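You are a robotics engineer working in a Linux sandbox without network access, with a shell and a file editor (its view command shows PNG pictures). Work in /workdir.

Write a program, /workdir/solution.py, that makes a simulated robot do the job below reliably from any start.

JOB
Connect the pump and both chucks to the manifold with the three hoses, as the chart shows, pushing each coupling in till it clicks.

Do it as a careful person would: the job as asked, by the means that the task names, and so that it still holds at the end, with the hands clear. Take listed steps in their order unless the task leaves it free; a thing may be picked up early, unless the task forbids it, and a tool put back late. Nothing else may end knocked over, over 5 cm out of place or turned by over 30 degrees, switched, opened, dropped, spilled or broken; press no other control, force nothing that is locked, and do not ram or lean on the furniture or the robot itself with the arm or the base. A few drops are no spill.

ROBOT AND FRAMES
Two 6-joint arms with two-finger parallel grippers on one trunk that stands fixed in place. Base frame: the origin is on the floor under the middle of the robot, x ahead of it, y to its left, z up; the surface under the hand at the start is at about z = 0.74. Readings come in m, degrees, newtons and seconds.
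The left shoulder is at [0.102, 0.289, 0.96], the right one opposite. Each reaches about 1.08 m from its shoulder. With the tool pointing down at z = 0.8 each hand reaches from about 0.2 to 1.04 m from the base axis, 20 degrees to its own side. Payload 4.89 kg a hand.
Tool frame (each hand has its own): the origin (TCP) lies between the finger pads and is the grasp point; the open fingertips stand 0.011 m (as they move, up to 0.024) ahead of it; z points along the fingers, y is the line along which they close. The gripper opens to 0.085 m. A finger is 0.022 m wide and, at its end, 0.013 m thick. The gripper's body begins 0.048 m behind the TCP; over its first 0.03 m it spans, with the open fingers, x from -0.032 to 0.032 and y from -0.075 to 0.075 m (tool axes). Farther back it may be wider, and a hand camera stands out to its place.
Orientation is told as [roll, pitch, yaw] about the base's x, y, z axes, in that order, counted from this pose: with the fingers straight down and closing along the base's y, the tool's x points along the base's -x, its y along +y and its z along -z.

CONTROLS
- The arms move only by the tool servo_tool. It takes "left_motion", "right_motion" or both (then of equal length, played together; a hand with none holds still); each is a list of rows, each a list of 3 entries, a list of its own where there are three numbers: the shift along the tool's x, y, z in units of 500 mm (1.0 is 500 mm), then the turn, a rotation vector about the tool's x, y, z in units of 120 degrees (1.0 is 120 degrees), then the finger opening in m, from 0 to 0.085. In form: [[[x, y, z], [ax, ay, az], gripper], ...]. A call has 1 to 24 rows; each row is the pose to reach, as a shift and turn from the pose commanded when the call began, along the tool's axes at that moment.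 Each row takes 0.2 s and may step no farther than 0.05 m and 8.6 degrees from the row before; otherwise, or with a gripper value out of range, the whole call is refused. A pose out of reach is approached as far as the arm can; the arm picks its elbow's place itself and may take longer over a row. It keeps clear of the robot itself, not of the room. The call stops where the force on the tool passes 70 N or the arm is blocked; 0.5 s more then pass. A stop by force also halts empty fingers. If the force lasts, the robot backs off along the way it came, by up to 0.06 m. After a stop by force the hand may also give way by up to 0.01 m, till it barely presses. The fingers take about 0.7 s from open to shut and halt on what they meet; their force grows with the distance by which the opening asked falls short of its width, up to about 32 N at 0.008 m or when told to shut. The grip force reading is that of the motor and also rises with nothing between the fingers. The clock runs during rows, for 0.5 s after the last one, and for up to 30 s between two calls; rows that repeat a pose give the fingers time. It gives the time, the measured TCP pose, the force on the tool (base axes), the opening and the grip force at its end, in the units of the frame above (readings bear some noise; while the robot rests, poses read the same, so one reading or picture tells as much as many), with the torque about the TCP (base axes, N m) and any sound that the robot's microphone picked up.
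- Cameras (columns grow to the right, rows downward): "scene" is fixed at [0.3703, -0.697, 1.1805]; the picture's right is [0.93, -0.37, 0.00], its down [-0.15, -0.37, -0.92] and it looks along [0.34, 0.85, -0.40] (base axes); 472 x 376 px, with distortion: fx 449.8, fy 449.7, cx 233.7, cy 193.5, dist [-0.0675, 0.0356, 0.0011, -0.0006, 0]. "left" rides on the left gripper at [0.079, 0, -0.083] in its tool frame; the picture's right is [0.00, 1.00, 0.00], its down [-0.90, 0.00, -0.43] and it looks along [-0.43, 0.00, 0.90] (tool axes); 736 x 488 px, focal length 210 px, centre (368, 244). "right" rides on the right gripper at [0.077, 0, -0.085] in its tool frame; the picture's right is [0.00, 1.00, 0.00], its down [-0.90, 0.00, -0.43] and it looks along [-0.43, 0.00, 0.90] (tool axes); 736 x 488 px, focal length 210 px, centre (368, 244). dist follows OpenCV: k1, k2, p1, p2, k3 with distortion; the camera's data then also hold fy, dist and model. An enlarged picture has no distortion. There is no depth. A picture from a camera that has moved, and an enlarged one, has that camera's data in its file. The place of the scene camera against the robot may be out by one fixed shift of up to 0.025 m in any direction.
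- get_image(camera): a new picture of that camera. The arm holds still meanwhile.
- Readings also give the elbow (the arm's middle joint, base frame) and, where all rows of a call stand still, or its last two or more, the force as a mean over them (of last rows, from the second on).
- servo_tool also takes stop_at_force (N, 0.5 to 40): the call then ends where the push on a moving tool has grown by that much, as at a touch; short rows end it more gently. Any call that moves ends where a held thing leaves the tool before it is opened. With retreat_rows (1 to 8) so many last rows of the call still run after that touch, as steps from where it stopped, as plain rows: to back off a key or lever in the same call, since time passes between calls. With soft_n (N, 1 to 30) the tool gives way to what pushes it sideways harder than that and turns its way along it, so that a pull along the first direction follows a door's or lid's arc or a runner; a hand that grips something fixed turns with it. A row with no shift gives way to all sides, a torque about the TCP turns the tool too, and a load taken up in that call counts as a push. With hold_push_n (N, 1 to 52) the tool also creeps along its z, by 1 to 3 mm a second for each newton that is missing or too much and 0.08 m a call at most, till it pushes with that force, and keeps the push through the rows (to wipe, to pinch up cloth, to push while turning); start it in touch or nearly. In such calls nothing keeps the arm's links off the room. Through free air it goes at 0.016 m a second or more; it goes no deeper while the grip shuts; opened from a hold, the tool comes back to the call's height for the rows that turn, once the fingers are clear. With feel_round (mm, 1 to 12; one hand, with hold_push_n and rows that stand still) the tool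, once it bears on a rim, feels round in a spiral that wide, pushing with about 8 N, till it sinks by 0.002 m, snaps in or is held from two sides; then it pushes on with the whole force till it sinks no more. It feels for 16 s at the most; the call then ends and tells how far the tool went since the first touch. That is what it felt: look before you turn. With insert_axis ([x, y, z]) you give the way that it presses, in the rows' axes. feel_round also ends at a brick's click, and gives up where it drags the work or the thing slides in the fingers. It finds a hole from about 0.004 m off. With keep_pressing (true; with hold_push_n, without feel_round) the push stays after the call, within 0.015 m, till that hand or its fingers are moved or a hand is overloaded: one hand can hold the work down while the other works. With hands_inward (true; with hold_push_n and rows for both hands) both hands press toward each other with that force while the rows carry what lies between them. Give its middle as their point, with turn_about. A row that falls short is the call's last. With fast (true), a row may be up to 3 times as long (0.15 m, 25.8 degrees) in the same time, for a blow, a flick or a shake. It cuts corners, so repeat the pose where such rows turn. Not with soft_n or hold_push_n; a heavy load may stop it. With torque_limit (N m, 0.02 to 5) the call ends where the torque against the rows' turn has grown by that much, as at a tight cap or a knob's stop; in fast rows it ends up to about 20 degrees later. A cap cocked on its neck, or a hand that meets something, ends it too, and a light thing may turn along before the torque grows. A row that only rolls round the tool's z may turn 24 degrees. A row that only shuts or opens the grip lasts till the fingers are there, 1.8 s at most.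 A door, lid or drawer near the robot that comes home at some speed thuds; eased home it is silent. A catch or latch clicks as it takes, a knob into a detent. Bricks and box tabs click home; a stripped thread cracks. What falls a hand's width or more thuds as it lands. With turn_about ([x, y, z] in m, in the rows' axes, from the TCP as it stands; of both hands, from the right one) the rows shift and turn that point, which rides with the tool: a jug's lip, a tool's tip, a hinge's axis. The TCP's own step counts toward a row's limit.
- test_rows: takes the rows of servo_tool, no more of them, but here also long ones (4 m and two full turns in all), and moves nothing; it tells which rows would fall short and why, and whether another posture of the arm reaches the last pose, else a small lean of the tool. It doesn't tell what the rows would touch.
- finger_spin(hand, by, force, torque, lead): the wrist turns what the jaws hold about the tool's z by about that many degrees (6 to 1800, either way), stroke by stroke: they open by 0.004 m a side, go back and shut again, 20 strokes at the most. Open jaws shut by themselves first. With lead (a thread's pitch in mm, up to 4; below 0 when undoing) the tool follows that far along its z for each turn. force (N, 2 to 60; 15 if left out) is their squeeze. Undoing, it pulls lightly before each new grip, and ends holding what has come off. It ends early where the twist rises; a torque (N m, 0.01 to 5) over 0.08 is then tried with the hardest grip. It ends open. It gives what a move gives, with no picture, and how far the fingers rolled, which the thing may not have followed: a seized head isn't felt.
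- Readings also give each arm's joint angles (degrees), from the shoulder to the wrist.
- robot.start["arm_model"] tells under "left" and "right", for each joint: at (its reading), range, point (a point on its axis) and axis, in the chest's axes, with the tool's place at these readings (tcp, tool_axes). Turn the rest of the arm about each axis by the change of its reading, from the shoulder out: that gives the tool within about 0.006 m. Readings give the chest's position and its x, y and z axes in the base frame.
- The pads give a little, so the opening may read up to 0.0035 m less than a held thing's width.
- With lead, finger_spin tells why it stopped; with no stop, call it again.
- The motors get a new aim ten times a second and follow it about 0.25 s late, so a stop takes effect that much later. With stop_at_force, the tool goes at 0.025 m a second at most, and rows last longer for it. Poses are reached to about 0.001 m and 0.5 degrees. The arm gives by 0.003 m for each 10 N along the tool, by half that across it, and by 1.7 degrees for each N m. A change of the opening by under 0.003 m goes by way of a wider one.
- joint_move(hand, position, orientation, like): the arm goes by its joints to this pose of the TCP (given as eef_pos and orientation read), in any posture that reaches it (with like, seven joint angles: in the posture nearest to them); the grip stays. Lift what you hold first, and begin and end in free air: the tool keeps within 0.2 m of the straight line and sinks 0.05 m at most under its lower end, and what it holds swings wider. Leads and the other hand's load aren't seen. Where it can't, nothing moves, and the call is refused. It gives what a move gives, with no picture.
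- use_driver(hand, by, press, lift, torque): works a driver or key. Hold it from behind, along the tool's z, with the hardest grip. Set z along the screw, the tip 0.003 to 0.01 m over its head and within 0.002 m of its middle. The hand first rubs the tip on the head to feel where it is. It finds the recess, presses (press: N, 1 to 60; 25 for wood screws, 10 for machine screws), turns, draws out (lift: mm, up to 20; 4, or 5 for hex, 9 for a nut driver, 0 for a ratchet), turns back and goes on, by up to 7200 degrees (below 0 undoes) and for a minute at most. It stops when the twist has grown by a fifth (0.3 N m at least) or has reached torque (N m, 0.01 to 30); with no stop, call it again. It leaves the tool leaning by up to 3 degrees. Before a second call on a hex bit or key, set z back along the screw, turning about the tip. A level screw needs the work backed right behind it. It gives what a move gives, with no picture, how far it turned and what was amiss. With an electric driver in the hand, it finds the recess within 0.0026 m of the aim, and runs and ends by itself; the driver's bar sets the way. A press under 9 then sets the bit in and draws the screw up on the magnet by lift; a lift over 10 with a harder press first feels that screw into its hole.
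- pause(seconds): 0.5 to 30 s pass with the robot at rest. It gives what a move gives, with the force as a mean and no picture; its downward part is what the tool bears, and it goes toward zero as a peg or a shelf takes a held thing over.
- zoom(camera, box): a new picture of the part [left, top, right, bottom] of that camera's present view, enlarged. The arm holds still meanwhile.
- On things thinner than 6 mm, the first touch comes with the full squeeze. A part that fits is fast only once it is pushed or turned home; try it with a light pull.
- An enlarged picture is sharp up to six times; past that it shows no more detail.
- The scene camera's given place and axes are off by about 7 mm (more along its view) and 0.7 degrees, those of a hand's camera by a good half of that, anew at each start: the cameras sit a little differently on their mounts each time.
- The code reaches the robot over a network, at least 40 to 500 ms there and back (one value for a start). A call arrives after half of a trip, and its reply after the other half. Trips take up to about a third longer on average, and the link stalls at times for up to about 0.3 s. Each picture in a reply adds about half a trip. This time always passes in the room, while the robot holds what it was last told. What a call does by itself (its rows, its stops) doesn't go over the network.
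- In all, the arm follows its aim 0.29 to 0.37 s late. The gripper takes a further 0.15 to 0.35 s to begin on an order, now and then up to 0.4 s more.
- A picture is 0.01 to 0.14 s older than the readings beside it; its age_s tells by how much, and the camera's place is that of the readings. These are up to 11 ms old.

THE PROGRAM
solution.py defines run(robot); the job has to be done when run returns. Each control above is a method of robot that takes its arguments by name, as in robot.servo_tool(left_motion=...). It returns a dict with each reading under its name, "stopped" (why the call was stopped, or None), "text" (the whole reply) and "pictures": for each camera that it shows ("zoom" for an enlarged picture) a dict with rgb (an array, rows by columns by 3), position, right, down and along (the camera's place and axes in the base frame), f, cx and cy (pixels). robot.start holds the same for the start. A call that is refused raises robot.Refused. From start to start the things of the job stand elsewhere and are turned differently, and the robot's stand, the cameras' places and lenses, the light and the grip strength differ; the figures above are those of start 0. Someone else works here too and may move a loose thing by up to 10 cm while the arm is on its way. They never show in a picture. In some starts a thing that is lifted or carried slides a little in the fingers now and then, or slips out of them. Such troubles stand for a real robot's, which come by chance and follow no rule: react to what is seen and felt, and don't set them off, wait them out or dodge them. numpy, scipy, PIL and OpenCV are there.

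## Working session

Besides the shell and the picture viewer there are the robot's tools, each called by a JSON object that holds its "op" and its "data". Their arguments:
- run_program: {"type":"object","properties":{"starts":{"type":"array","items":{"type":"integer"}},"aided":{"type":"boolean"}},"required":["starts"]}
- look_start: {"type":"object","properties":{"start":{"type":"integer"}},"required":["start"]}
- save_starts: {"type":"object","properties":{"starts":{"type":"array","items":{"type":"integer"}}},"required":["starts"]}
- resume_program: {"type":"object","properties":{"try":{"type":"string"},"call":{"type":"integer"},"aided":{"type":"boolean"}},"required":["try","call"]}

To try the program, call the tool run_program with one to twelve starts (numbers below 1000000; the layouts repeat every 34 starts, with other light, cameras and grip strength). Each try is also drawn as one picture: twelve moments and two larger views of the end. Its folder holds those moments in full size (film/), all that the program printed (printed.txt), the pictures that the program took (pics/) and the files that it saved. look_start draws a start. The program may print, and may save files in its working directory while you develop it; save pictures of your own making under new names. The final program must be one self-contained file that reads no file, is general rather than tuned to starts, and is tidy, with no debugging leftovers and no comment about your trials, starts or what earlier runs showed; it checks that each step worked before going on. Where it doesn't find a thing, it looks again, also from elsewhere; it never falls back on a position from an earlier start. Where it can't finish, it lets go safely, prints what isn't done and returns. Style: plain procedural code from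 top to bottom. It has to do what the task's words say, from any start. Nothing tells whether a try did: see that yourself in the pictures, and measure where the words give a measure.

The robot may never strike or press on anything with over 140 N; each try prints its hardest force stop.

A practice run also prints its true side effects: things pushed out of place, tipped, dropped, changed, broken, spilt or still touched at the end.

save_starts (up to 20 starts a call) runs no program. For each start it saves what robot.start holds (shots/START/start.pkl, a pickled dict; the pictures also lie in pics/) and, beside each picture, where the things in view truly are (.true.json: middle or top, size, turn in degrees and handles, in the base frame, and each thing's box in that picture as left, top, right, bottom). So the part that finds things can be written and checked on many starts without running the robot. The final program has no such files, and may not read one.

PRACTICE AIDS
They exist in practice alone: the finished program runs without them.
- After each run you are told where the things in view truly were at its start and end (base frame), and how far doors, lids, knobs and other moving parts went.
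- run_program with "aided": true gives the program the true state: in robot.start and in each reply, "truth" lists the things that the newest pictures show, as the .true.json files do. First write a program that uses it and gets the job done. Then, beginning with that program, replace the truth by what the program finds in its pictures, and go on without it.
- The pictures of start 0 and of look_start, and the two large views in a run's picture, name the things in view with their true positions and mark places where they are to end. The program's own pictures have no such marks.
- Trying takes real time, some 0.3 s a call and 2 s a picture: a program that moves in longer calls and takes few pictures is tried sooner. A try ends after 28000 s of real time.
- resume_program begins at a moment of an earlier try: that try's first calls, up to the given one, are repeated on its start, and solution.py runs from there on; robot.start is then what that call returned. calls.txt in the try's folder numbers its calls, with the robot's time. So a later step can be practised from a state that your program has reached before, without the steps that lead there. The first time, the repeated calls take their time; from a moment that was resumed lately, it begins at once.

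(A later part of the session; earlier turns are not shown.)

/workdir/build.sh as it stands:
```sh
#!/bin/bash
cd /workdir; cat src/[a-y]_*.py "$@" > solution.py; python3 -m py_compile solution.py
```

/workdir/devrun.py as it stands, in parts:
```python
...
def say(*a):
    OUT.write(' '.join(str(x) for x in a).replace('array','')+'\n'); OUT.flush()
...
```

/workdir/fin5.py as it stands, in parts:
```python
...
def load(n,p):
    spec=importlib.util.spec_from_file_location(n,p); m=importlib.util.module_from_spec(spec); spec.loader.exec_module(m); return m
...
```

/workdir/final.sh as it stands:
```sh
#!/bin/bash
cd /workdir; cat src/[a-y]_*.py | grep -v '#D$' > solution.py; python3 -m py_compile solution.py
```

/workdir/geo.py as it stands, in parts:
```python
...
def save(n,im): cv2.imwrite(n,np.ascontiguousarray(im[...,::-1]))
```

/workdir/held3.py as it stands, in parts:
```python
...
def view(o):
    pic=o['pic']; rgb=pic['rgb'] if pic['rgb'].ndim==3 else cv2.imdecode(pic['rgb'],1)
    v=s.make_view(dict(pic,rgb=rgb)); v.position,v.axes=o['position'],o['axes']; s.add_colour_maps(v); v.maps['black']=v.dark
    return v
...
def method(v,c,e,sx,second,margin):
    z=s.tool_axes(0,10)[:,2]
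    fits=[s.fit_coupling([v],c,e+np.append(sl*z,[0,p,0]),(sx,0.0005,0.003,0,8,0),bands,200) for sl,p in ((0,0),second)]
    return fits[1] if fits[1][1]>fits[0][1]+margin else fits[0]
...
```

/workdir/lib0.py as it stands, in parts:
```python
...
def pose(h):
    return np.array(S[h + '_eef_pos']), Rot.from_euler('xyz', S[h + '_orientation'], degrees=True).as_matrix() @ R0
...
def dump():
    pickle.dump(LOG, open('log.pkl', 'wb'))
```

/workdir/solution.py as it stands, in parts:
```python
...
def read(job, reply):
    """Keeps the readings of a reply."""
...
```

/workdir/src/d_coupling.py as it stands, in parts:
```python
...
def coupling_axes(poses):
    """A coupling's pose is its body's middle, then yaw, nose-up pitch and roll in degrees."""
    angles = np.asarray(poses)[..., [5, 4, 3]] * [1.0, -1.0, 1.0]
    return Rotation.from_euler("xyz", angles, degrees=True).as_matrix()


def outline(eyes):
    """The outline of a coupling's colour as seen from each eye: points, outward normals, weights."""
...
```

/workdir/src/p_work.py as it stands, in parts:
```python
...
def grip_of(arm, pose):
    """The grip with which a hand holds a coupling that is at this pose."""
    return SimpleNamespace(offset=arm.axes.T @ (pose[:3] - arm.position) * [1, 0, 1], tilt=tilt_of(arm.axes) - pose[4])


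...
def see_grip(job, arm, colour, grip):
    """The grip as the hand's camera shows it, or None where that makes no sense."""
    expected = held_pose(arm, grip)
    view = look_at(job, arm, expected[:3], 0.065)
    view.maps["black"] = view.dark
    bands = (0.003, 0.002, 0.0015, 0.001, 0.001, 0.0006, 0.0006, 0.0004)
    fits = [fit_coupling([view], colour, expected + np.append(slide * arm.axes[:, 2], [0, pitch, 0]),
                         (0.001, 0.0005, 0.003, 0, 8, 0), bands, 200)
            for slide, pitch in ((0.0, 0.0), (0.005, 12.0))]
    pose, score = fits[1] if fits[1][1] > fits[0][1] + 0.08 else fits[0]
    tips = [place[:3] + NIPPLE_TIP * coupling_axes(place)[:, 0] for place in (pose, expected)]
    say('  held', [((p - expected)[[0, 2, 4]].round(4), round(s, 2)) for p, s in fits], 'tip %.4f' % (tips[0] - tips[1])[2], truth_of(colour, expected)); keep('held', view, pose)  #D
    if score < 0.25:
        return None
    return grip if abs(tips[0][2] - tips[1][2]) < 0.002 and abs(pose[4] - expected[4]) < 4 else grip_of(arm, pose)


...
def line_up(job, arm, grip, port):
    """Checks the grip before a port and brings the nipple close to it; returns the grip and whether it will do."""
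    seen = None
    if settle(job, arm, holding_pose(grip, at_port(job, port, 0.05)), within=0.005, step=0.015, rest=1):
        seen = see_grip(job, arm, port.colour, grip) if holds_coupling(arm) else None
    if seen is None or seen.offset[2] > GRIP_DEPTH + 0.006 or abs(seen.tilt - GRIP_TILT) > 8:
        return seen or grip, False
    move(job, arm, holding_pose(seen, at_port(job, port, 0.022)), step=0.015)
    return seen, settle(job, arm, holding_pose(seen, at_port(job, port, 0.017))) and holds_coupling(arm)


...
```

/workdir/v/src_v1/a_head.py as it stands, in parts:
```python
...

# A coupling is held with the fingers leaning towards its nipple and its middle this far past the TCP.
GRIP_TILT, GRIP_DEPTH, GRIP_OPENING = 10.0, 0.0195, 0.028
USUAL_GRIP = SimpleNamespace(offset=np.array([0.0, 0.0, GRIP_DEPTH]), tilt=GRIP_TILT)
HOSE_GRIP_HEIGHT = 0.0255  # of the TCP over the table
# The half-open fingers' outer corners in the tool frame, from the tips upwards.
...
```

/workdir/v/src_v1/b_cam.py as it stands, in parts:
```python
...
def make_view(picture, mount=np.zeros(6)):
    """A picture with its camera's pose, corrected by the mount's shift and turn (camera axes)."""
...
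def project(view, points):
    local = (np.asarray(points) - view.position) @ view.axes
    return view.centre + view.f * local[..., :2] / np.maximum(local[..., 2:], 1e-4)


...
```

```bash
cd /workdir && cat > held5.py <<'E'
import os; os.environ['OMP_NUM_THREADS']='1'; os.environ['OPENBLAS_NUM_THREADS']='1'
import numpy as np, pickle, solution as s, held3
from multiprocessing import Pool
H=held3.H
def work(o):
    v=held3.view(o)
    return [held3.method(v,o['colour'],o['expected'],sx,(0.005,12),0.08)[0] for sx in (0.001,0.0003)]
if __name__=='__main__':
    R=Pool(4).map(work,H); pickle.dump(R,open('held5.pkl','wb'))
    tip=held3.tip
    for j,nm in enumerate(('x1','x.3')):
      for tt,tp in ((0.002,4),(0.002,2.5),(0.0015,3),(0.0015,2.5),(0.0015,2),(0,0),('half',0)):
        E=[]
        for r,o in zip(R,H):
            p,e=r[j],o['expected']
            if abs((o['true']-e)[4])>10: continue
            if tt=='half':
                d=max(abs(tip(p)-tip(e))/0.003,abs(p[4]-e[4])/4); q=e+min(1,d)*(p-e)
            else: q=e if abs(tip(p)-tip(e))<tt and abs(p[4]-e[4])<tp else p
            E.append([1000*(tip(q)-tip(o['true'])),1000*(q-o['true'])[2],(q-o['true'])[4]])
        E=np.abs(E); print(nm,tt,tp,'rms',np.round(np.sqrt((E**2).mean(0)),2).tolist(),'p98',np.percentile(E,98,0),'max',E.max(0))
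E
time python3 held5.py
```

```text
x1 0.002 4 rms [0.56, 0.5, 0.74] p98 [1.5 1.2 2.8] max [1.8 1.7 3.5]
x1 0.002 2.5 rms [0.53, 0.53, 0.59] p98 [1.3 1.3 2. ] max [1.7 2.1 2.9]
x1 0.0015 3 rms [0.57, 0.54, 0.64] p98 [1.5 1.2 2. ] max [2.1 2.5 3.5]
x1 0.0015 2.5 rms [0.57, 0.57, 0.61] p98 [1.5 1.4 2. ] max [2.1 2.5 2.9]
x1 0.0015 2 rms [0.56, 0.58, 0.63] p98 [1.5 1.6 2.1] max [2.1 2.5 2.9]
x1 0 0 rms [0.76, 0.81, 0.95] p98 [1.8 1.9 2.1] max [2.2 2.5 2.9]
x1 half 0 rms [0.53, 0.55, 0.56] p98 [1.3 1.2 1.7] max [1.5 1.6 2.3]
x.3 0.002 4 rms [0.55, 0.51, 0.82] p98 [1.3 1.2 3.1] max [1.7 1.4 4.1]
x.3 0.002 2.5 rms [0.51, 0.5, 0.56] p98 [1.2 1.1 1.8] max [1.7 1.4 3.1]
x.3 0.0015 3 rms [0.53, 0.5, 0.69] p98 [1.2 1.1 2.8] max [2.  1.5 3.5]
x.3 0.0015 2.5 rms [0.52, 0.5, 0.57] p98 [1.2 1.1 1.8] max [2.  1.5 3.1]
x.3 0.0015 2 rms [0.5, 0.51, 0.51] p98 [1.2 1.2 1.8] max [2.  1.5 2.3]
x.3 0 0 rms [0.69, 0.67, 0.75] p98 [1.6 1.5 1.7] max [2.  2.  2.3]
x.3 half 0 rms [0.5, 0.51, 0.47] p98 [1.2 1.1 1.5] max [1.5 1.2 1.9]
real	3m7.343s
user	6m3.592s
sys	0m4.149s
```

```bash
cd /workdir && cp solution.py v/solution_v2.py && python3 - <<'E'
def sub(p,a,b):
    t=open(p).read(); assert t.count(a)==1,(p,a); open(p,'w').write(t.replace(a,b))
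p='src/p_work.py'
sub(p,'(0.001, 0.0005, 0.003, 0, 8, 0), bands, 200)','(0.0003, 0.0005, 0.003, 0, 8, 0), bands, 200)')
sub(p,'''    return grip if abs(tips[0][2] - tips[1][2]) < 0.002 and abs(pose[4] - expected[4]) < 4 else grip_of(arm, pose)
''','''    # A change hardly larger than the camera's error counts only in part.
    trust = min(1.0, max(abs(tips[0][2] - tips[1][2]) / 0.003, abs(pose[4] - expected[4]) / 4))
    return grip_of(arm, expected + trust * (pose - expected))
''')
E
./final.sh; diff v/solution_v2.py solution.py; ./build.sh devrun.py
```

```text
868c868
<                          (0.001, 0.0005, 0.003, 0, 8, 0), bands, 200)
---
>                          (0.0003, 0.0005, 0.003, 0, 8, 0), bands, 200)
874c874,876
<     return grip if abs(tips[0][2] - tips[1][2]) < 0.002 and abs(pose[4] - expected[4]) < 4 else grip_of(arm, pose)
---
>     # A change hardly larger than the camera's error counts only in part.
>     trust = min(1.0, max(abs(tips[0][2] - tips[1][2]) / 0.003, abs(pose[4] - expected[4]) / 4))
>     return grip_of(arm, expected + trust * (pose - expected))
```

{"op": "run_program", "data": {"starts": [1027,1029,1061,1063,1095,1097,1131,1165,1056,1058,1060,1072], "aided": false}}

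```text
start 1027: the program ran to its end; ended at 287 s after 182 calls; force stops 0; side effects: none; picture: runs/026_start1027/film.png
truly, at the start (base frame, m): black hose middle [0.708, 0.38, 0.744]; black coupling middle [0.826, 0.477, 0.748], turned -84.0 degrees; black coupling middle [0.842, 0.307, 0.748], turned -84.0 degrees; blue hose middle [0.694, 0.074, 0.744]; blue coupling middle [0.813, 0.169, 0.748], turned -85.0 degrees; blue coupling middle [0.827, 0.0, 0.748], turned -85.0 degrees; red hose middle [0.618, -0.113, 0.744]; red coupling middle [0.77, -0.129, 0.748], turned -130.0 degrees; red coupling middle [0.661, -0.259, 0.748], turned -130.0 degrees
truly, at the end (base frame, m): black hose middle [0.756, 0.276, 0.756]; black coupling middle [0.883, 0.349, 0.772], turned -90.0 degrees; black coupling middle [0.883, 0.204, 0.772], turned -90.0 degrees; blue hose middle [0.759, 0.055, 0.755]; blue coupling middle [0.883, 0.149, 0.772], turned -90.0 degrees; blue coupling middle [0.883, -0.041, 0.772], turned -90.0 degrees; red hose middle [0.771, -0.046, 0.76]; red coupling middle [0.883, 0.094, 0.772], turned -89.0 degrees; red coupling middle [0.883, -0.186, 0.772], turned -90.0 degrees
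All three hoses are connected.

start 1029: the program ran to its end; ended at 346 s after 197 calls; force stops 0; side effects: none; picture: runs/026_start1029/film.png
truly, at the start (base frame, m): black hose middle [0.658, 0.274, 0.745]; black coupling middle [0.81, 0.265, 0.748], turned -127.0 degrees; black coupling middle [0.707, 0.129, 0.749], turned -128.0 degrees; blue hose middle [0.652, 0.102, 0.744]; blue coupling middle [0.804, 0.116, 0.748], turned -118.0 degrees; blue coupling middle [0.724, -0.033, 0.748], turned -118.0 degrees; red hose middle [0.721, -0.35, 0.744]; red coupling middle [0.785, -0.211, 0.748], turned -59.0 degrees; red coupling middle [0.874, -0.356, 0.748], turned -59.0 degrees
truly, at the end (base frame, m): black hose middle [0.756, 0.207, 0.756]; black coupling middle [0.883, 0.278, 0.772], turned -90.0 degrees; black coupling middle [0.883, 0.133, 0.772], turned -90.0 degrees; blue hose middle [0.759, -0.016, 0.755]; blue coupling middle [0.883, 0.078, 0.772], turned -90.0 degrees; blue coupling middle [0.883, -0.112, 0.772], turned -90.0 degrees; red hose middle [0.771, -0.116, 0.76]; red coupling middle [0.883, 0.023, 0.772], turned -90.0 degrees; red coupling middle [0.883, -0.257, 0.772], turned -90.0 degrees
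All three hoses are connected.

start 1061: the program ran to its end; ended at 407 s after 249 calls; force stops 0; side effects: none; picture: runs/026_start1061/film.png
truly, at the start (base frame, m): black hose middle [0.708, 0.38, 0.744]; black coupling middle [0.826, 0.477, 0.748], turned -84.0 degrees; black coupling middle [0.842, 0.307, 0.748], turned -84.0 degrees; blue hose middle [0.694, 0.074, 0.744]; blue coupling middle [0.813, 0.169, 0.748], turned -85.0 degrees; blue coupling middle [0.827, 0.0, 0.748], turned -85.0 degrees; red hose middle [0.618, -0.113, 0.744]; red coupling middle [0.77, -0.129, 0.748], turned -130.0 degrees; red coupling middle [0.661, -0.259, 0.748], turned -130.0 degrees
truly, at the end (base frame, m): black hose middle [0.756, 0.276, 0.756]; black coupling middle [0.883, 0.349, 0.772], turned -90.0 degrees; black coupling middle [0.883, 0.204, 0.772], turned -90.0 degrees; blue hose middle [0.759, 0.054, 0.755]; blue coupling middle [0.883, 0.149, 0.772], turned -90.0 degrees; blue coupling middle [0.883, -0.041, 0.772], turned -90.0 degrees; red hose middle [0.771, -0.045, 0.759]; red coupling middle [0.883, 0.094, 0.772], turned -90.0 degrees; red coupling middle [0.883, -0.186, 0.772], turned -90.0 degrees
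All three hoses are connected.

start 1063: the program ran to its end; ended at 328 s after 170 calls; force stops 0; side effects: none; picture: runs/026_start1063/film.png
truly, at the start (base frame, m): black hose middle [0.658, 0.274, 0.745]; black coupling middle [0.81, 0.265, 0.748], turned -127.0 degrees; black coupling middle [0.707, 0.129, 0.749], turned -128.0 degrees; blue hose middle [0.652, 0.102, 0.744]; blue coupling middle [0.804, 0.116, 0.748], turned -118.0 degrees; blue coupling middle [0.724, -0.033, 0.748], turned -118.0 degrees; red hose middle [0.721, -0.35, 0.744]; red coupling middle [0.785, -0.211, 0.748], turned -59.0 degrees; red coupling middle [0.874, -0.356, 0.748], turned -59.0 degrees
truly, at the end (base frame, m): black hose middle [0.756, 0.207, 0.756]; black coupling middle [0.883, 0.278, 0.772], turned -90.0 degrees; black coupling middle [0.883, 0.133, 0.772], turned -90.0 degrees; blue hose middle [0.759, -0.016, 0.755]; blue coupling middle [0.883, 0.078, 0.772], turned -90.0 degrees; blue coupling middle [0.883, -0.112, 0.772], turned -90.0 degrees; red hose middle [0.771, -0.116, 0.76]; red coupling middle [0.883, 0.023, 0.772], turned -90.0 degrees; red coupling middle [0.883, -0.257, 0.772], turned -90.0 degrees
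All three hoses are connected.

start 1095: the program ran to its end; ended at 301 s after 184 calls; force stops 0; side effects: none; picture: runs/026_start1095/film.png
truly, at the start (base frame, m): black hose middle [0.708, 0.38, 0.744]; black coupling middle [0.826, 0.477, 0.748], turned -84.0 degrees; black coupling middle [0.842, 0.307, 0.748], turned -84.0 degrees; blue hose middle [0.694, 0.074, 0.744]; blue coupling middle [0.813, 0.169, 0.748], turned -85.0 degrees; blue coupling middle [0.827, 0.0, 0.748], turned -85.0 degrees; red hose middle [0.618, -0.113, 0.744]; red coupling middle [0.77, -0.129, 0.748], turned -130.0 degrees; red coupling middle [0.661, -0.259, 0.748], turned -130.0 degrees
truly, at the end (base frame, m): black hose middle [0.756, 0.276, 0.756]; black coupling middle [0.883, 0.349, 0.772], turned -90.0 degrees; black coupling middle [0.883, 0.204, 0.772], turned -90.0 degrees; blue hose middle [0.759, 0.055, 0.755]; blue coupling middle [0.883, 0.149, 0.772], turned -90.0 degrees; blue coupling middle [0.883, -0.041, 0.772], turned -90.0 degrees; red hose middle [0.771, -0.045, 0.76]; red coupling middle [0.883, 0.094, 0.772], turned -90.0 degrees; red coupling middle [0.883, -0.186, 0.772], turned -91.0 degrees
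All three hoses are connected.

start 1097: the program ran to its end; ended at 304 s after 206 calls; force stops 0; side effects: none; picture: runs/026_start1097/film.png
truly, at the start (base frame, m): black hose middle [0.658, 0.274, 0.745]; black coupling middle [0.81, 0.265, 0.748], turned -127.0 degrees; black coupling middle [0.707, 0.129, 0.749], turned -128.0 degrees; blue hose middle [0.652, 0.102, 0.744]; blue coupling middle [0.804, 0.116, 0.748], turned -118.0 degrees; blue coupling middle [0.724, -0.033, 0.748], turned -118.0 degrees; red hose middle [0.721, -0.35, 0.744]; red coupling middle [0.785, -0.211, 0.748], turned -59.0 degrees; red coupling middle [0.874, -0.356, 0.748], turned -59.0 degrees
truly, at the end (base frame, m): black hose middle [0.756, 0.207, 0.756]; black coupling middle [0.883, 0.278, 0.772], turned -90.0 degrees; black coupling middle [0.883, 0.133, 0.772], turned -90.0 degrees; blue hose middle [0.759, -0.016, 0.755]; blue coupling middle [0.883, 0.078, 0.772], turned -90.0 degrees; blue coupling middle [0.883, -0.112, 0.772], turned -90.0 degrees; red hose middle [0.771, -0.116, 0.76]; red coupling middle [0.883, 0.023, 0.772], turned -89.0 degrees; red coupling middle [0.883, -0.256, 0.772], turned -91.0 degrees
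All three hoses are connected.

start 1131: the program ran to its end; ended at 288 s after 178 calls; force stops 0; side effects: none; picture: runs/026_start1131/film.png
truly, at the start (base frame, m): black hose middle [0.658, 0.274, 0.745]; black coupling middle [0.81, 0.265, 0.748], turned -127.0 degrees; black coupling middle [0.707, 0.129, 0.749], turned -128.0 degrees; blue hose middle [0.652, 0.102, 0.744]; blue coupling middle [0.804, 0.116, 0.748], turned -118.0 degrees; blue coupling middle [0.724, -0.033, 0.748], turned -118.0 degrees; red hose middle [0.721, -0.35, 0.744]; red coupling middle [0.785, -0.211, 0.748], turned -59.0 degrees; red coupling middle [0.874, -0.356, 0.748], turned -59.0 degrees
truly, at the end (base frame, m): black hose middle [0.756, 0.207, 0.756]; black coupling middle [0.883, 0.278, 0.772], turned -90.0 degrees; black coupling middle [0.883, 0.133, 0.772], turned -90.0 degrees; blue hose middle [0.759, -0.016, 0.755]; blue coupling middle [0.883, 0.078, 0.772], turned -90.0 degrees; blue coupling middle [0.883, -0.112, 0.772], turned -90.0 degrees; red hose middle [0.771, -0.116, 0.76]; red coupling middle [0.883, 0.023, 0.772], turned -90.0 degrees; red coupling middle [0.883, -0.257, 0.772], turned -90.0 degrees
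All three hoses are connected.

start 1165: the program ran to its end; ended at 308 s after 198 calls; force stops 0; side effects: none; picture: runs/026_start1165/film.png
truly, at the start (base frame, m): black hose middle [0.658, 0.274, 0.745]; black coupling middle [0.81, 0.265, 0.748], turned -127.0 degrees; black coupling middle [0.707, 0.129, 0.749], turned -128.0 degrees; blue hose middle [0.652, 0.102, 0.744]; blue coupling middle [0.804, 0.116, 0.748], turned -118.0 degrees; blue coupling middle [0.724, -0.033, 0.748], turned -118.0 degrees; red hose middle [0.721, -0.35, 0.744]; red coupling middle [0.785, -0.211, 0.748], turned -59.0 degrees; red coupling middle [0.874, -0.356, 0.748], turned -59.0 degrees
truly, at the end (base frame, m): black hose middle [0.756, 0.206, 0.756]; black coupling middle [0.883, 0.278, 0.772], turned -90.0 degrees; black coupling middle [0.883, 0.133, 0.772], turned -90.0 degrees; blue hose middle [0.759, -0.016, 0.755]; blue coupling middle [0.883, 0.078, 0.772], turned -90.0 degrees; blue coupling middle [0.883, -0.112, 0.772], turned -90.0 degrees; red hose middle [0.771, -0.117, 0.76]; red coupling middle [0.883, 0.023, 0.772], turned -89.0 degrees; red coupling middle [0.883, -0.257, 0.772], turned -90.0 degrees
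All three hoses are connected.

start 1056: the program ran to its end; ended at 308 s after 172 calls; force stops 0; side effects: none; picture: runs/026_start1056/film.png
truly, at the start (base frame, m): black hose middle [0.632, 0.339, 0.744]; black coupling middle [0.763, 0.417, 0.748], turned -93.0 degrees; black coupling middle [0.754, 0.248, 0.748], turned -93.0 degrees; blue hose middle [0.651, -0.053, 0.744]; blue coupling middle [0.723, 0.082, 0.748], turned -62.0 degrees; blue coupling middle [0.803, -0.068, 0.748], turned -62.0 degrees; red hose middle [0.573, -0.236, 0.744]; red coupling middle [0.693, -0.143, 0.748], turned -86.0 degrees; red coupling middle [0.705, -0.313, 0.748], turned -86.0 degrees
truly, at the end (base frame, m): black hose middle [0.721, 0.24, 0.757]; black coupling middle [0.848, 0.314, 0.772], turned -90.0 degrees; black coupling middle [0.848, 0.169, 0.772], turned -90.0 degrees; blue hose middle [0.724, 0.019, 0.755]; blue coupling middle [0.848, 0.114, 0.772], turned -90.0 degrees; blue coupling middle [0.848, -0.076, 0.772], turned -90.0 degrees; red hose middle [0.735, -0.081, 0.76]; red coupling middle [0.848, 0.059, 0.772], turned -89.0 degrees; red coupling middle [0.848, -0.221, 0.772], turned -91.0 degrees
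All three hoses are connected.

start 1058: the program ran to its end; ended at 257 s after 171 calls; force stops 0; side effects: none; picture: runs/026_start1058/film.png
truly, at the start (base frame, m): black hose middle [0.713, 0.359, 0.744]; black coupling middle [0.84, 0.445, 0.748], turned -90.0 degrees; black coupling middle [0.84, 0.275, 0.748], turned -90.0 degrees; blue hose middle [0.646, 0.059, 0.744]; blue coupling middle [0.736, 0.182, 0.748], turned -70.0 degrees; blue coupling middle [0.795, 0.022, 0.748], turned -70.0 degrees; red hose middle [0.607, -0.112, 0.744]; red coupling middle [0.753, -0.068, 0.748], turned -107.0 degrees; red coupling middle [0.703, -0.231, 0.748], turned -107.0 degrees
truly, at the end (base frame, m): black hose middle [0.756, 0.276, 0.756]; black coupling middle [0.883, 0.349, 0.772], turned -90.0 degrees; black coupling middle [0.883, 0.204, 0.772], turned -90.0 degrees; blue hose middle [0.759, 0.055, 0.756]; blue coupling middle [0.883, 0.149, 0.772], turned -90.0 degrees; blue coupling middle [0.883, -0.041, 0.772], turned -90.0 degrees; red hose middle [0.771, -0.045, 0.76]; red coupling middle [0.883, 0.094, 0.772], turned -90.0 degrees; red coupling middle [0.883, -0.186, 0.772], turned -91.0 degrees
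All three hoses are connected.

start 1060: the program ran to its end; ended at 313 s after 190 calls; force stops 0; side effects: none; picture: runs/026_start1060/film.png
truly, at the start (base frame, m): black hose middle [0.652, 0.508, 0.744]; black coupling middle [0.798, 0.554, 0.748], turned -106.0 degrees; black coupling middle [0.749, 0.391, 0.748], turned -106.0 degrees; blue hose middle [0.633, 0.178, 0.744]; blue coupling middle [0.753, 0.272, 0.748], turned -86.0 degrees; blue coupling middle [0.766, 0.102, 0.748], turned -86.0 degrees; red hose middle [0.727, -0.18, 0.744]; red coupling middle [0.798, -0.045, 0.748], turned -62.0 degrees; red coupling middle [0.879, -0.195, 0.748], turned -61.0 degrees
truly, at the end (base frame, m): black hose middle [0.721, 0.381, 0.756]; black coupling middle [0.848, 0.455, 0.772], turned -90.0 degrees; black coupling middle [0.848, 0.31, 0.772], turned -90.0 degrees; blue hose middle [0.724, 0.161, 0.755]; blue coupling middle [0.848, 0.255, 0.772], turned -90.0 degrees; blue coupling middle [0.848, 0.065, 0.772], turned -90.0 degrees; red hose middle [0.736, 0.06, 0.759]; red coupling middle [0.848, 0.2, 0.772], turned -90.0 degrees; red coupling middle [0.848, -0.08, 0.772], turned -90.0 degrees
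All three hoses are connected.

start 1072: the program ran to its end; ended at 293 s after 181 calls; force stops 0; side effects: none; picture: runs/026_start1072/film.png
truly, at the start (base frame, m): black hose middle [0.587, 0.14, 0.746]; black coupling middle [0.701, 0.245, 0.748], turned -80.0 degrees; black coupling middle [0.725, 0.076, 0.749], turned -80.0 degrees; blue hose middle [0.605, 0.019, 0.744]; blue coupling middle [0.757, 0.022, 0.748], turned -122.0 degrees; blue coupling middle [0.666, -0.121, 0.748], turned -123.0 degrees; red hose middle [0.514, -0.349, 0.742]; red coupling middle [0.593, -0.218, 0.748], turned -65.0 degrees; red coupling middle [0.664, -0.372, 0.748], turned -65.0 degrees
truly, at the end (base frame, m): black hose middle [0.686, 0.136, 0.756]; black coupling middle [0.813, 0.208, 0.772], turned -90.0 degrees; black coupling middle [0.813, 0.063, 0.772], turned -90.0 degrees; blue hose middle [0.689, -0.087, 0.755]; blue coupling middle [0.813, 0.008, 0.772], turned -90.0 degrees; blue coupling middle [0.813, -0.182, 0.772], turned -90.0 degrees; red hose middle [0.7, -0.188, 0.759]; red coupling middle [0.812, -0.048, 0.772], turned -89.0 degrees; red coupling middle [0.813, -0.327, 0.772], turned -90.0 degrees
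All three hoses are connected.
```

```bash
cd /workdir && python3 odd2.py 026 | cut -c1-170; echo; cat runs/026_*/out.txt | grep -E '^  push' | awk '{print ($0 ~ /snap/) ? "snap" : "nosnap"}' | sort | uniq -c; grep -E '^  push' runs/026_*/out.txt | grep -v snap | cut -c1-150; ./final.sh
```

```text
== runs/026_start1027 6 goes 1 surveys END t=287.1 call=182
== runs/026_start1029 7 goes 1 surveys END t=345.7 call=197
   chuck B right  t=240.0 hover down closed carried held LAY carried []
== runs/026_start1056 6 goes 1 surveys END t=307.9 call=172
== runs/026_start1058 6 goes 1 surveys END t=256.9 call=171
== runs/026_start1060 6 goes 1 surveys END t=313.0 call=190
== runs/026_start1061 8 goes 1 surveys END t=407.4 call=249
   pump left  t=155.6 hover down closed carried held push feel back held push feel back held push back LAY carried ['push0.0115', 'push0.0015', 'push0.0113', 'push0.0017'
   chuck B right  t=305.9 hover down closed carried held LAY carried []
== runs/026_start1063 6 goes 1 surveys END t=327.8 call=170
== runs/026_start1072 6 goes 1 surveys END t=293.0 call=181
== runs/026_start1095 6 goes 1 surveys END t=300.6 call=184
== runs/026_start1097 7 goes 1 surveys END t=304.3 call=206
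   chuck A right  t=75.0 hover down closed carried held LAY carried []
== runs/026_start1131 6 goes 1 surveys END t=288.0 call=178
== runs/026_start1165 7 goes 1 surveys END t=307.4 call=198
   manifold B right  t=184.8 hover down closed !!STOP carried [': the held thing left the tool']

      3 nosnap
     72 snap
runs/026_start1061/out.txt:  push 0.0115 [-0.9  0.7 -0.4] True None 0.017
runs/026_start1061/out.txt:  push 0.0113 [-1.8 -0.1 -0.7] True None 0.017
runs/026_start1061/out.txt:  push 0.0015 [-2.1 -1.6 -2.1] True None 0.017
```

```bash
cd /workdir && awk '/pump/{c++} c>=1' runs/026_start1061/out.txt | grep -n "" | sed -n '/t=155/,/t=2[5-9][0-9]/p' | cut -c1-190 | head -48; cat > held6.py <<'E'
import pickle,cv2,numpy as np, solution as s
from PIL import Image
L=[it for it in pickle.load(open('runs/026_start1061/log.pkl','rb')) if it[0] in('held','hover') and 155<it[2]['clock']<262]
ims=[]
for name,pic,x in L:
    rgb=cv2.imdecode(pic['rgb'],1); v=s.make_view(dict(pic,rgb=rgb)); v.position,v.axes=x['position'],x['axes']; pose=x['pose']
    k=2 if name=='hover' else 1
    im=cv2.resize(rgb,None,fx=k,fy=k)
    ax=s.coupling_axes(pose); pts,_,w=s.outline((ax.T@(v.position-pose[:3]))[None])
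    for q in s.project(v,pose[:3]+pts[0][w[0]>0]@ax.T): cv2.circle(im,(int(k*q[0]),int(k*q[1])),1,(255,0,255),-1)
    c=(k*s.project(v,pose[:3])).astype(int); im=np.pad(im,((200,200),(200,200),(0,0)))
    ims.append(im[c[1]+20:c[1]+400,c[0]+70:c[0]+330]); print(name,x['clock'],np.round(pose,4).tolist())
Image.fromarray(np.hstack(ims)).save('v/held6.png')
E
python3 held6.py
```

```text
39:CONNECT pump left [ 0.8222  0.473   0.7486 37.703   0.      0.    ] True t=155.6 call=93
40:  hover [ 0.8221  0.4719 33.0519] 0.70 [-0.0002 -0.001  -4.6511] {} 
41:  down -0.0007 [0.7 0.4 0.2]
42:  closed 0.0175 [0.21 0.06 0.35]
43:  carried 0.017 [-1.  -0.6 -0.4] None None
44:  held [(([-0.0002, -0.0005,  4.5515]), 0.46), (([ 0.0006, -0.0016,  4.8083]), 0.37)] tip 0.0017 
45:  push 0.0115 [-0.9  0.7 -0.4] True None 0.017
46:  feel 0.0015 [-8.3  -0.24  0.37] stopped in row 4 (left hand): it sank and bears again, or is held from two sides; the commanded pose is now the measured one None 0.017
47:  back 0.0248 [ 0.  -0.1 -0.4]
48:  held [(([-0.0001,  0.0002,  0.677 ]), 0.39), (([ 0.0002, -0.0003,  0.8753]), 0.42)] tip 0.0005 
49:  push 0.0113 [-1.8 -0.1 -0.7] True None 0.017
50:  feel 0.0017 [-8.44  0.3   0.37] stopped in row 4 (left hand): it sank and bears again, or is held from two sides; the commanded pose is now the measured one None 0.017
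51:  back 0.0250 [-0.1  1.2  0.2]
52:  held [(([-0.0003,  0.0002,  0.4283]), 0.39), (([ 0.0004, -0.0002,  1.738 ]), 0.39)] tip 0.0004 
53:  push 0.0015 [-2.1 -1.6 -2.1] True None 0.017
54:  back 0.0258 [-0.1 -0.5 -0.2]
55:  LAY [0.8206 0.35   0.7486 0.     0.     0.    ]
56:  carried 0.017 [ 0.3 -0.3 -0.6] None None
57:  seen black [(([0.82 , 0.354, 6.324]), 0.81)]
58:  seen red [(([  0.655,  -0.255, -39.968]), 0.96), (([  0.765,  -0.124, -40.166]), 0.94)]
59:  order ['pump', 'manifold B', 'chuck B'] -0.01 []
60:CONNECT pump left [0.8199 0.3537 0.7486 6.3238 0.     0.    ] True t=229.8 call=133
61:  hover [ 0.8204  0.3525 -0.6005] 0.77 [ 0.0004 -0.0011 -6.9243] {} 
62:  down -0.0002 [ 0.5 -0.5 -0.6]
63:  closed 0.0172 [0.17 0.09 0.2 ]
64:  carried 0.0172 [ 0.1  0.5 -0.9] None None
65:  held [(([-0.0001,  0.0007, -0.8729]), 0.45), (([ 0.0007, -0.0001, -0.0822]), 0.43)] tip 0.0002 
66:  push -0.0010 [ 0.1 -0.1 -1. ] True snap 0.0167
67:  pull 0.0001 [ 6.44  0.68 -1.76]
68:  seat -0.0007 [-1.1 -0.9 -0.4] True None
69:  seen red [(([  0.655,  -0.255, -39.751]), 0.95), (([  0.765,  -0.124, -40.039]), 0.92)]
70:  order ['manifold B', 'chuck B'] 0.00 []
71:CONNECT manifold B left [  0.7646  -0.1243   0.7486 -40.0392   0.       0.    ] True t=267.4 call=157
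hover 161.6 [0.8221, 0.4719, 0.7486, 33.0519, 0.0, 0.0]
held 173.5 [0.8262, 0.3506, 0.7735, 0.3175, 4.4515, 0.0]
held 191.6 [0.827, 0.3517, 0.7755, 0.0, 0.0285, 0.0]
held 209.8 [0.8259, 0.3504, 0.7718, -0.016, -0.5036, 0.0]
hover 235.9 [0.8204, 0.3525, 0.7486, -0.6005, 0.0, 0.0]
held 248.5 [0.8266, 0.3506, 0.7711, 0.0516, -0.9727, 0.0]
```

View /workdir/v/held6.png

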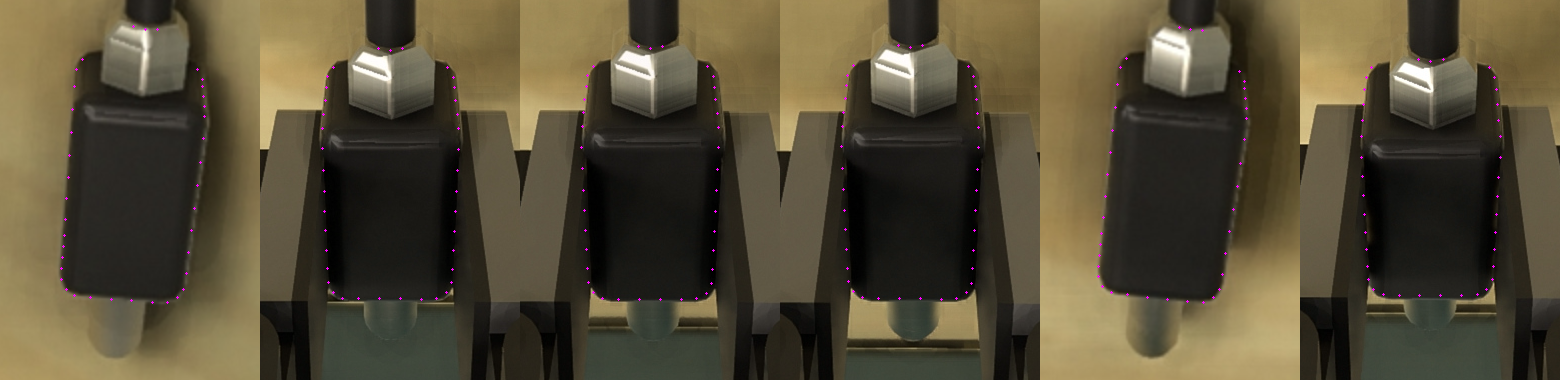

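```bash
cd /workdir && cat > exp10.py <<'E'

_connect = connect
def connect(job, end):
    pump = end.port.name == "pump"
    ahead = 0.0 if pump and end.port.tries == 0 else 0.0025
    USUAL_GRIP.tilt = 4.5 if pump else 10.0
    USUAL_GRIP.offset = np.array([-ahead, 0.0, GRIP_DEPTH + ahead * np.tan(np.radians(USUAL_GRIP.tilt))])
    say('EXP', end.port.name, USUAL_GRIP.tilt, ahead)
    _connect(job, end)
    USUAL_GRIP.tilt = 10.0
E
./build.sh devrun.py exp10.py
```

```text
(no output)
```

{"op": "run_program", "data": {"starts": [1061,22,24], "aided": true}}

```text
start 1061: the program ran to its end; ended at 405 s after 253 calls; force stops 0; side effects: none; picture: runs/027_start1061/film.png
truly, at the start (base frame, m): black hose middle [0.708, 0.38, 0.744]; black coupling middle [0.826, 0.477, 0.748], turned -84.0 degrees; black coupling middle [0.842, 0.307, 0.748], turned -84.0 degrees; blue hose middle [0.694, 0.074, 0.744]; blue coupling middle [0.813, 0.169, 0.748], turned -85.0 degrees; blue coupling middle [0.827, 0.0, 0.748], turned -85.0 degrees; red hose middle [0.618, -0.113, 0.744]; red coupling middle [0.77, -0.129, 0.748], turned -130.0 degrees; red coupling middle [0.661, -0.259, 0.748], turned -130.0 degrees
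truly, at the end (base frame, m): black hose middle [0.756, 0.276, 0.757]; black coupling middle [0.883, 0.349, 0.772], turned -90.0 degrees; black coupling middle [0.883, 0.204, 0.772], turned -90.0 degrees; blue hose middle [0.759, 0.055, 0.755]; blue coupling middle [0.883, 0.149, 0.772], turned -90.0 degrees; blue coupling middle [0.883, -0.041, 0.772], turned -90.0 degrees; red hose middle [0.771, -0.046, 0.76]; red coupling middle [0.883, 0.094, 0.772], turned -90.0 degrees; red coupling middle [0.883, -0.186, 0.772], turned -90.0 degrees
All three hoses are connected.

start 22: the program ran to its end; ended at 326 s after 218 calls; force stops 0; side effects: none; picture: runs/027_start22/film.png
truly, at the start (base frame, m): black hose middle [0.641, 0.288, 0.744]; black coupling middle [0.737, 0.407, 0.748], turned -73.0 degrees; black coupling middle [0.788, 0.245, 0.748], turned -73.0 degrees; blue hose middle [0.646, 0.066, 0.744]; blue coupling middle [0.776, 0.145, 0.748], turned -93.0 degrees; blue coupling middle [0.769, -0.025, 0.748], turned -93.0 degrees; red hose middle [0.632, -0.238, 0.744]; red coupling middle [0.778, -0.193, 0.748], turned -107.0 degrees; red coupling middle [0.729, -0.356, 0.748], turned -107.0 degrees
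truly, at the end (base frame, m): black hose middle [0.721, 0.24, 0.756]; black coupling middle [0.848, 0.314, 0.772], turned -90.0 degrees; black coupling middle [0.848, 0.169, 0.772], turned -90.0 degrees; blue hose middle [0.724, 0.019, 0.755]; blue coupling middle [0.848, 0.114, 0.772], turned -90.0 degrees; blue coupling middle [0.848, -0.076, 0.772], turned -90.0 degrees; red hose middle [0.736, -0.081, 0.76]; red coupling middle [0.848, 0.059, 0.772], turned -90.0 degrees; red coupling middle [0.848, -0.221, 0.772], turned -90.0 degrees
All three hoses are connected.

start 24: the program ran to its end; ended at 292 s after 193 calls; force stops 0; side effects: none; picture: runs/027_start24/film.png
truly, at the start (base frame, m): black hose middle [0.602, 0.256, 0.744]; black coupling middle [0.747, 0.306, 0.748], turned -105.0 degrees; black coupling middle [0.703, 0.141, 0.748], turned -105.0 degrees; blue hose middle [0.638, -0.047, 0.744]; blue coupling middle [0.742, 0.064, 0.748], turned -77.0 degrees; blue coupling middle [0.78, -0.101, 0.748], turned -77.0 degrees; red hose middle [0.58, -0.337, 0.744]; red coupling middle [0.678, -0.219, 0.748], turned -73.0 degrees; red coupling middle [0.726, -0.382, 0.748], turned -73.0 degrees
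truly, at the end (base frame, m): black hose middle [0.721, 0.171, 0.756]; black coupling middle [0.848, 0.243, 0.772], turned -90.0 degrees; black coupling middle [0.848, 0.098, 0.772], turned -90.0 degrees; blue hose middle [0.724, -0.052, 0.755]; blue coupling middle [0.848, 0.043, 0.772], turned -90.0 degrees; blue coupling middle [0.848, -0.147, 0.772], turned -90.0 degrees; red hose middle [0.735, -0.152, 0.759]; red coupling middle [0.848, -0.012, 0.772], turned -89.0 degrees; red coupling middle [0.848, -0.292, 0.772], turned -90.0 degrees
All three hoses are connected.
```

```bash
cd /workdir && for d in runs/027_*; do echo == $d; awk '/^EXP/{p=($2=="pump")} p && /^EXP|^  (push|feel|LAY|held)/' $d/out.txt | sed -E 's/held .* tip/held tip/; s/stopped in row.*measured one//' | cut -c1-100; done; echo; for d in runs/027_*; do awk '/^EXP/{p=($2!="pump")} p && /^  (push|feel)/' $d/out.txt; done | awk '{print ($0 ~ /snap/) ? "other snap" : "other nosnap"}' | sort | uniq -c
```

```text
== runs/027_start1061
EXP pump 4.5 0.0
  held tip 0.0001 TRUE[-2.2  0.1 -0.7  0.9 -0.3  0. ]
  push 0.0024 [-1.4 -3.7  0.6] True None 0.0167
  held tip -0.0006 TRUE[-2.3 -0.6  0.1  0.2 -2.   0. ]
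  push 0.0023 [-0.6 -3.4  1. ] True None 0.0167
  held tip 0.0008 TRUE[-1.5  0.3  0.1 -0.2 -2.   0. ]
  push 0.0105 [-3.5 -0.7  0. ] True None 0.0167
  feel 0.0022 [-8.26  0.33  0.14]  None 0.0167
  LAY [0.8221 0.3482 0.7492 0.0147 0.     0.    ]
EXP pump 4.5 0.0025
  held tip 0.0013 TRUE[-0.6 -0.2 -1.2  0.3  0.6  0. ]
  push -0.0010 [-1.   0.  -0.6] True snap 0.0168
== runs/027_start22
EXP pump 4.5 0.0
  held tip -0.0007 TRUE[-1.2 -0.2 -0.3 -0.  -0.1  0. ]
  push 0.0016 [-1.6  0.7  0.5] True None 0.0175
  held tip -0.0010 TRUE[-1.5 -0.1 -0.1  0.1 -0.1  0. ]
  push 0.0016 [-1.6 -3.6 -2.6] True None 0.0167
  held tip -0.0004 TRUE[-2.   0.3  0.6  0.1 -0.   0. ]
  push 0.0016 [-1.   0.8 -0.8] True None 0.0167
  LAY [ 0.7864  0.3125  0.7487 -0.2     0.      0.    ]
EXP pump 4.5 0.0025
  held tip -0.0003 TRUE[-0.6  0.1 -0.6 -0.5  0.   0. ]
  push -0.0011 [-2.1  0.4 -0.1] True snap 0.0172
== runs/027_start24
EXP pump 4.5 0.0
EXP pump 4.5 0.0025
  held tip -0.0008 TRUE[ 0.3 -0.2  0.1 -0.2  0.   0. ]
  push -0.0002 [-1.9  0.8 -1.7] True snap 0.0169

     15 other snap
```

```bash
cd /workdir && python3 - <<'E'
def sub(p,a,b):
    t=open(p).read(); assert t.count(a)==1,(p,a); open(p,'w').write(t.replace(a,b))
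sub('src/a_head.py','''# A coupling is held with the fingers leaning towards its nipple and its middle this far past the TCP.
GRIP_TILT, GRIP_DEPTH, GRIP_OPENING = 10.0, 0.0195, 0.028
USUAL_GRIP = SimpleNamespace(offset=np.array([0.0, 0.0, GRIP_DEPTH]), tilt=GRIP_TILT)
''','''# A coupling is held by the fingertips, a little behind its middle and with the fingers leaning towards
# its nipple, so that the hand stays clear of the devices' faces.
GRIP_TILT, GRIP_BEHIND, GRIP_DEPTH, GRIP_OPENING = 10.0, 0.003, 0.020, 0.028
USUAL_GRIP = SimpleNamespace(offset=np.array([-GRIP_BEHIND, 0.0, GRIP_DEPTH]), tilt=GRIP_TILT)
''')
sub('src/p_work.py','abs(seen.tilt - GRIP_TILT) > 8','abs(seen.tilt - GRIP_TILT) > 6')
E
./final.sh; diff v/solution_v2.py solution.py; ./build.sh devrun.py
```

```text
38,40c38,41
< # A coupling is held with the fingers leaning towards its nipple and its middle this far past the TCP.
< GRIP_TILT, GRIP_DEPTH, GRIP_OPENING = 10.0, 0.0195, 0.028
< USUAL_GRIP = SimpleNamespace(offset=np.array([0.0, 0.0, GRIP_DEPTH]), tilt=GRIP_TILT)
---
> # A coupling is held by the fingertips, a little behind its middle and with the fingers leaning towards
> # its nipple, so that the hand stays clear of the devices' faces.
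> GRIP_TILT, GRIP_BEHIND, GRIP_DEPTH, GRIP_OPENING = 10.0, 0.003, 0.020, 0.028
> USUAL_GRIP = SimpleNamespace(offset=np.array([-GRIP_BEHIND, 0.0, GRIP_DEPTH]), tilt=GRIP_TILT)
868c869
<                          (0.001, 0.0005, 0.003, 0, 8, 0), bands, 200)
---
>                          (0.0003, 0.0005, 0.003, 0, 8, 0), bands, 200)
874c875,877
<     return grip if abs(tips[0][2] - tips[1][2]) < 0.002 and abs(pose[4] - expected[4]) < 4 else grip_of(arm, pose)
---
>     # A change hardly larger than the camera's error counts only in part.
>     trust = min(1.0, max(abs(tips[0][2] - tips[1][2]) / 0.003, abs(pose[4] - expected[4]) / 4))
>     return grip_of(arm, expected + trust * (pose - expected))
920c923
<     if seen is None or seen.offset[2] > GRIP_DEPTH + 0.006 or abs(seen.tilt - GRIP_TILT) > 8:
---
>     if seen is None or seen.offset[2] > GRIP_DEPTH + 0.006 or abs(seen.tilt - GRIP_TILT) > 6:
```

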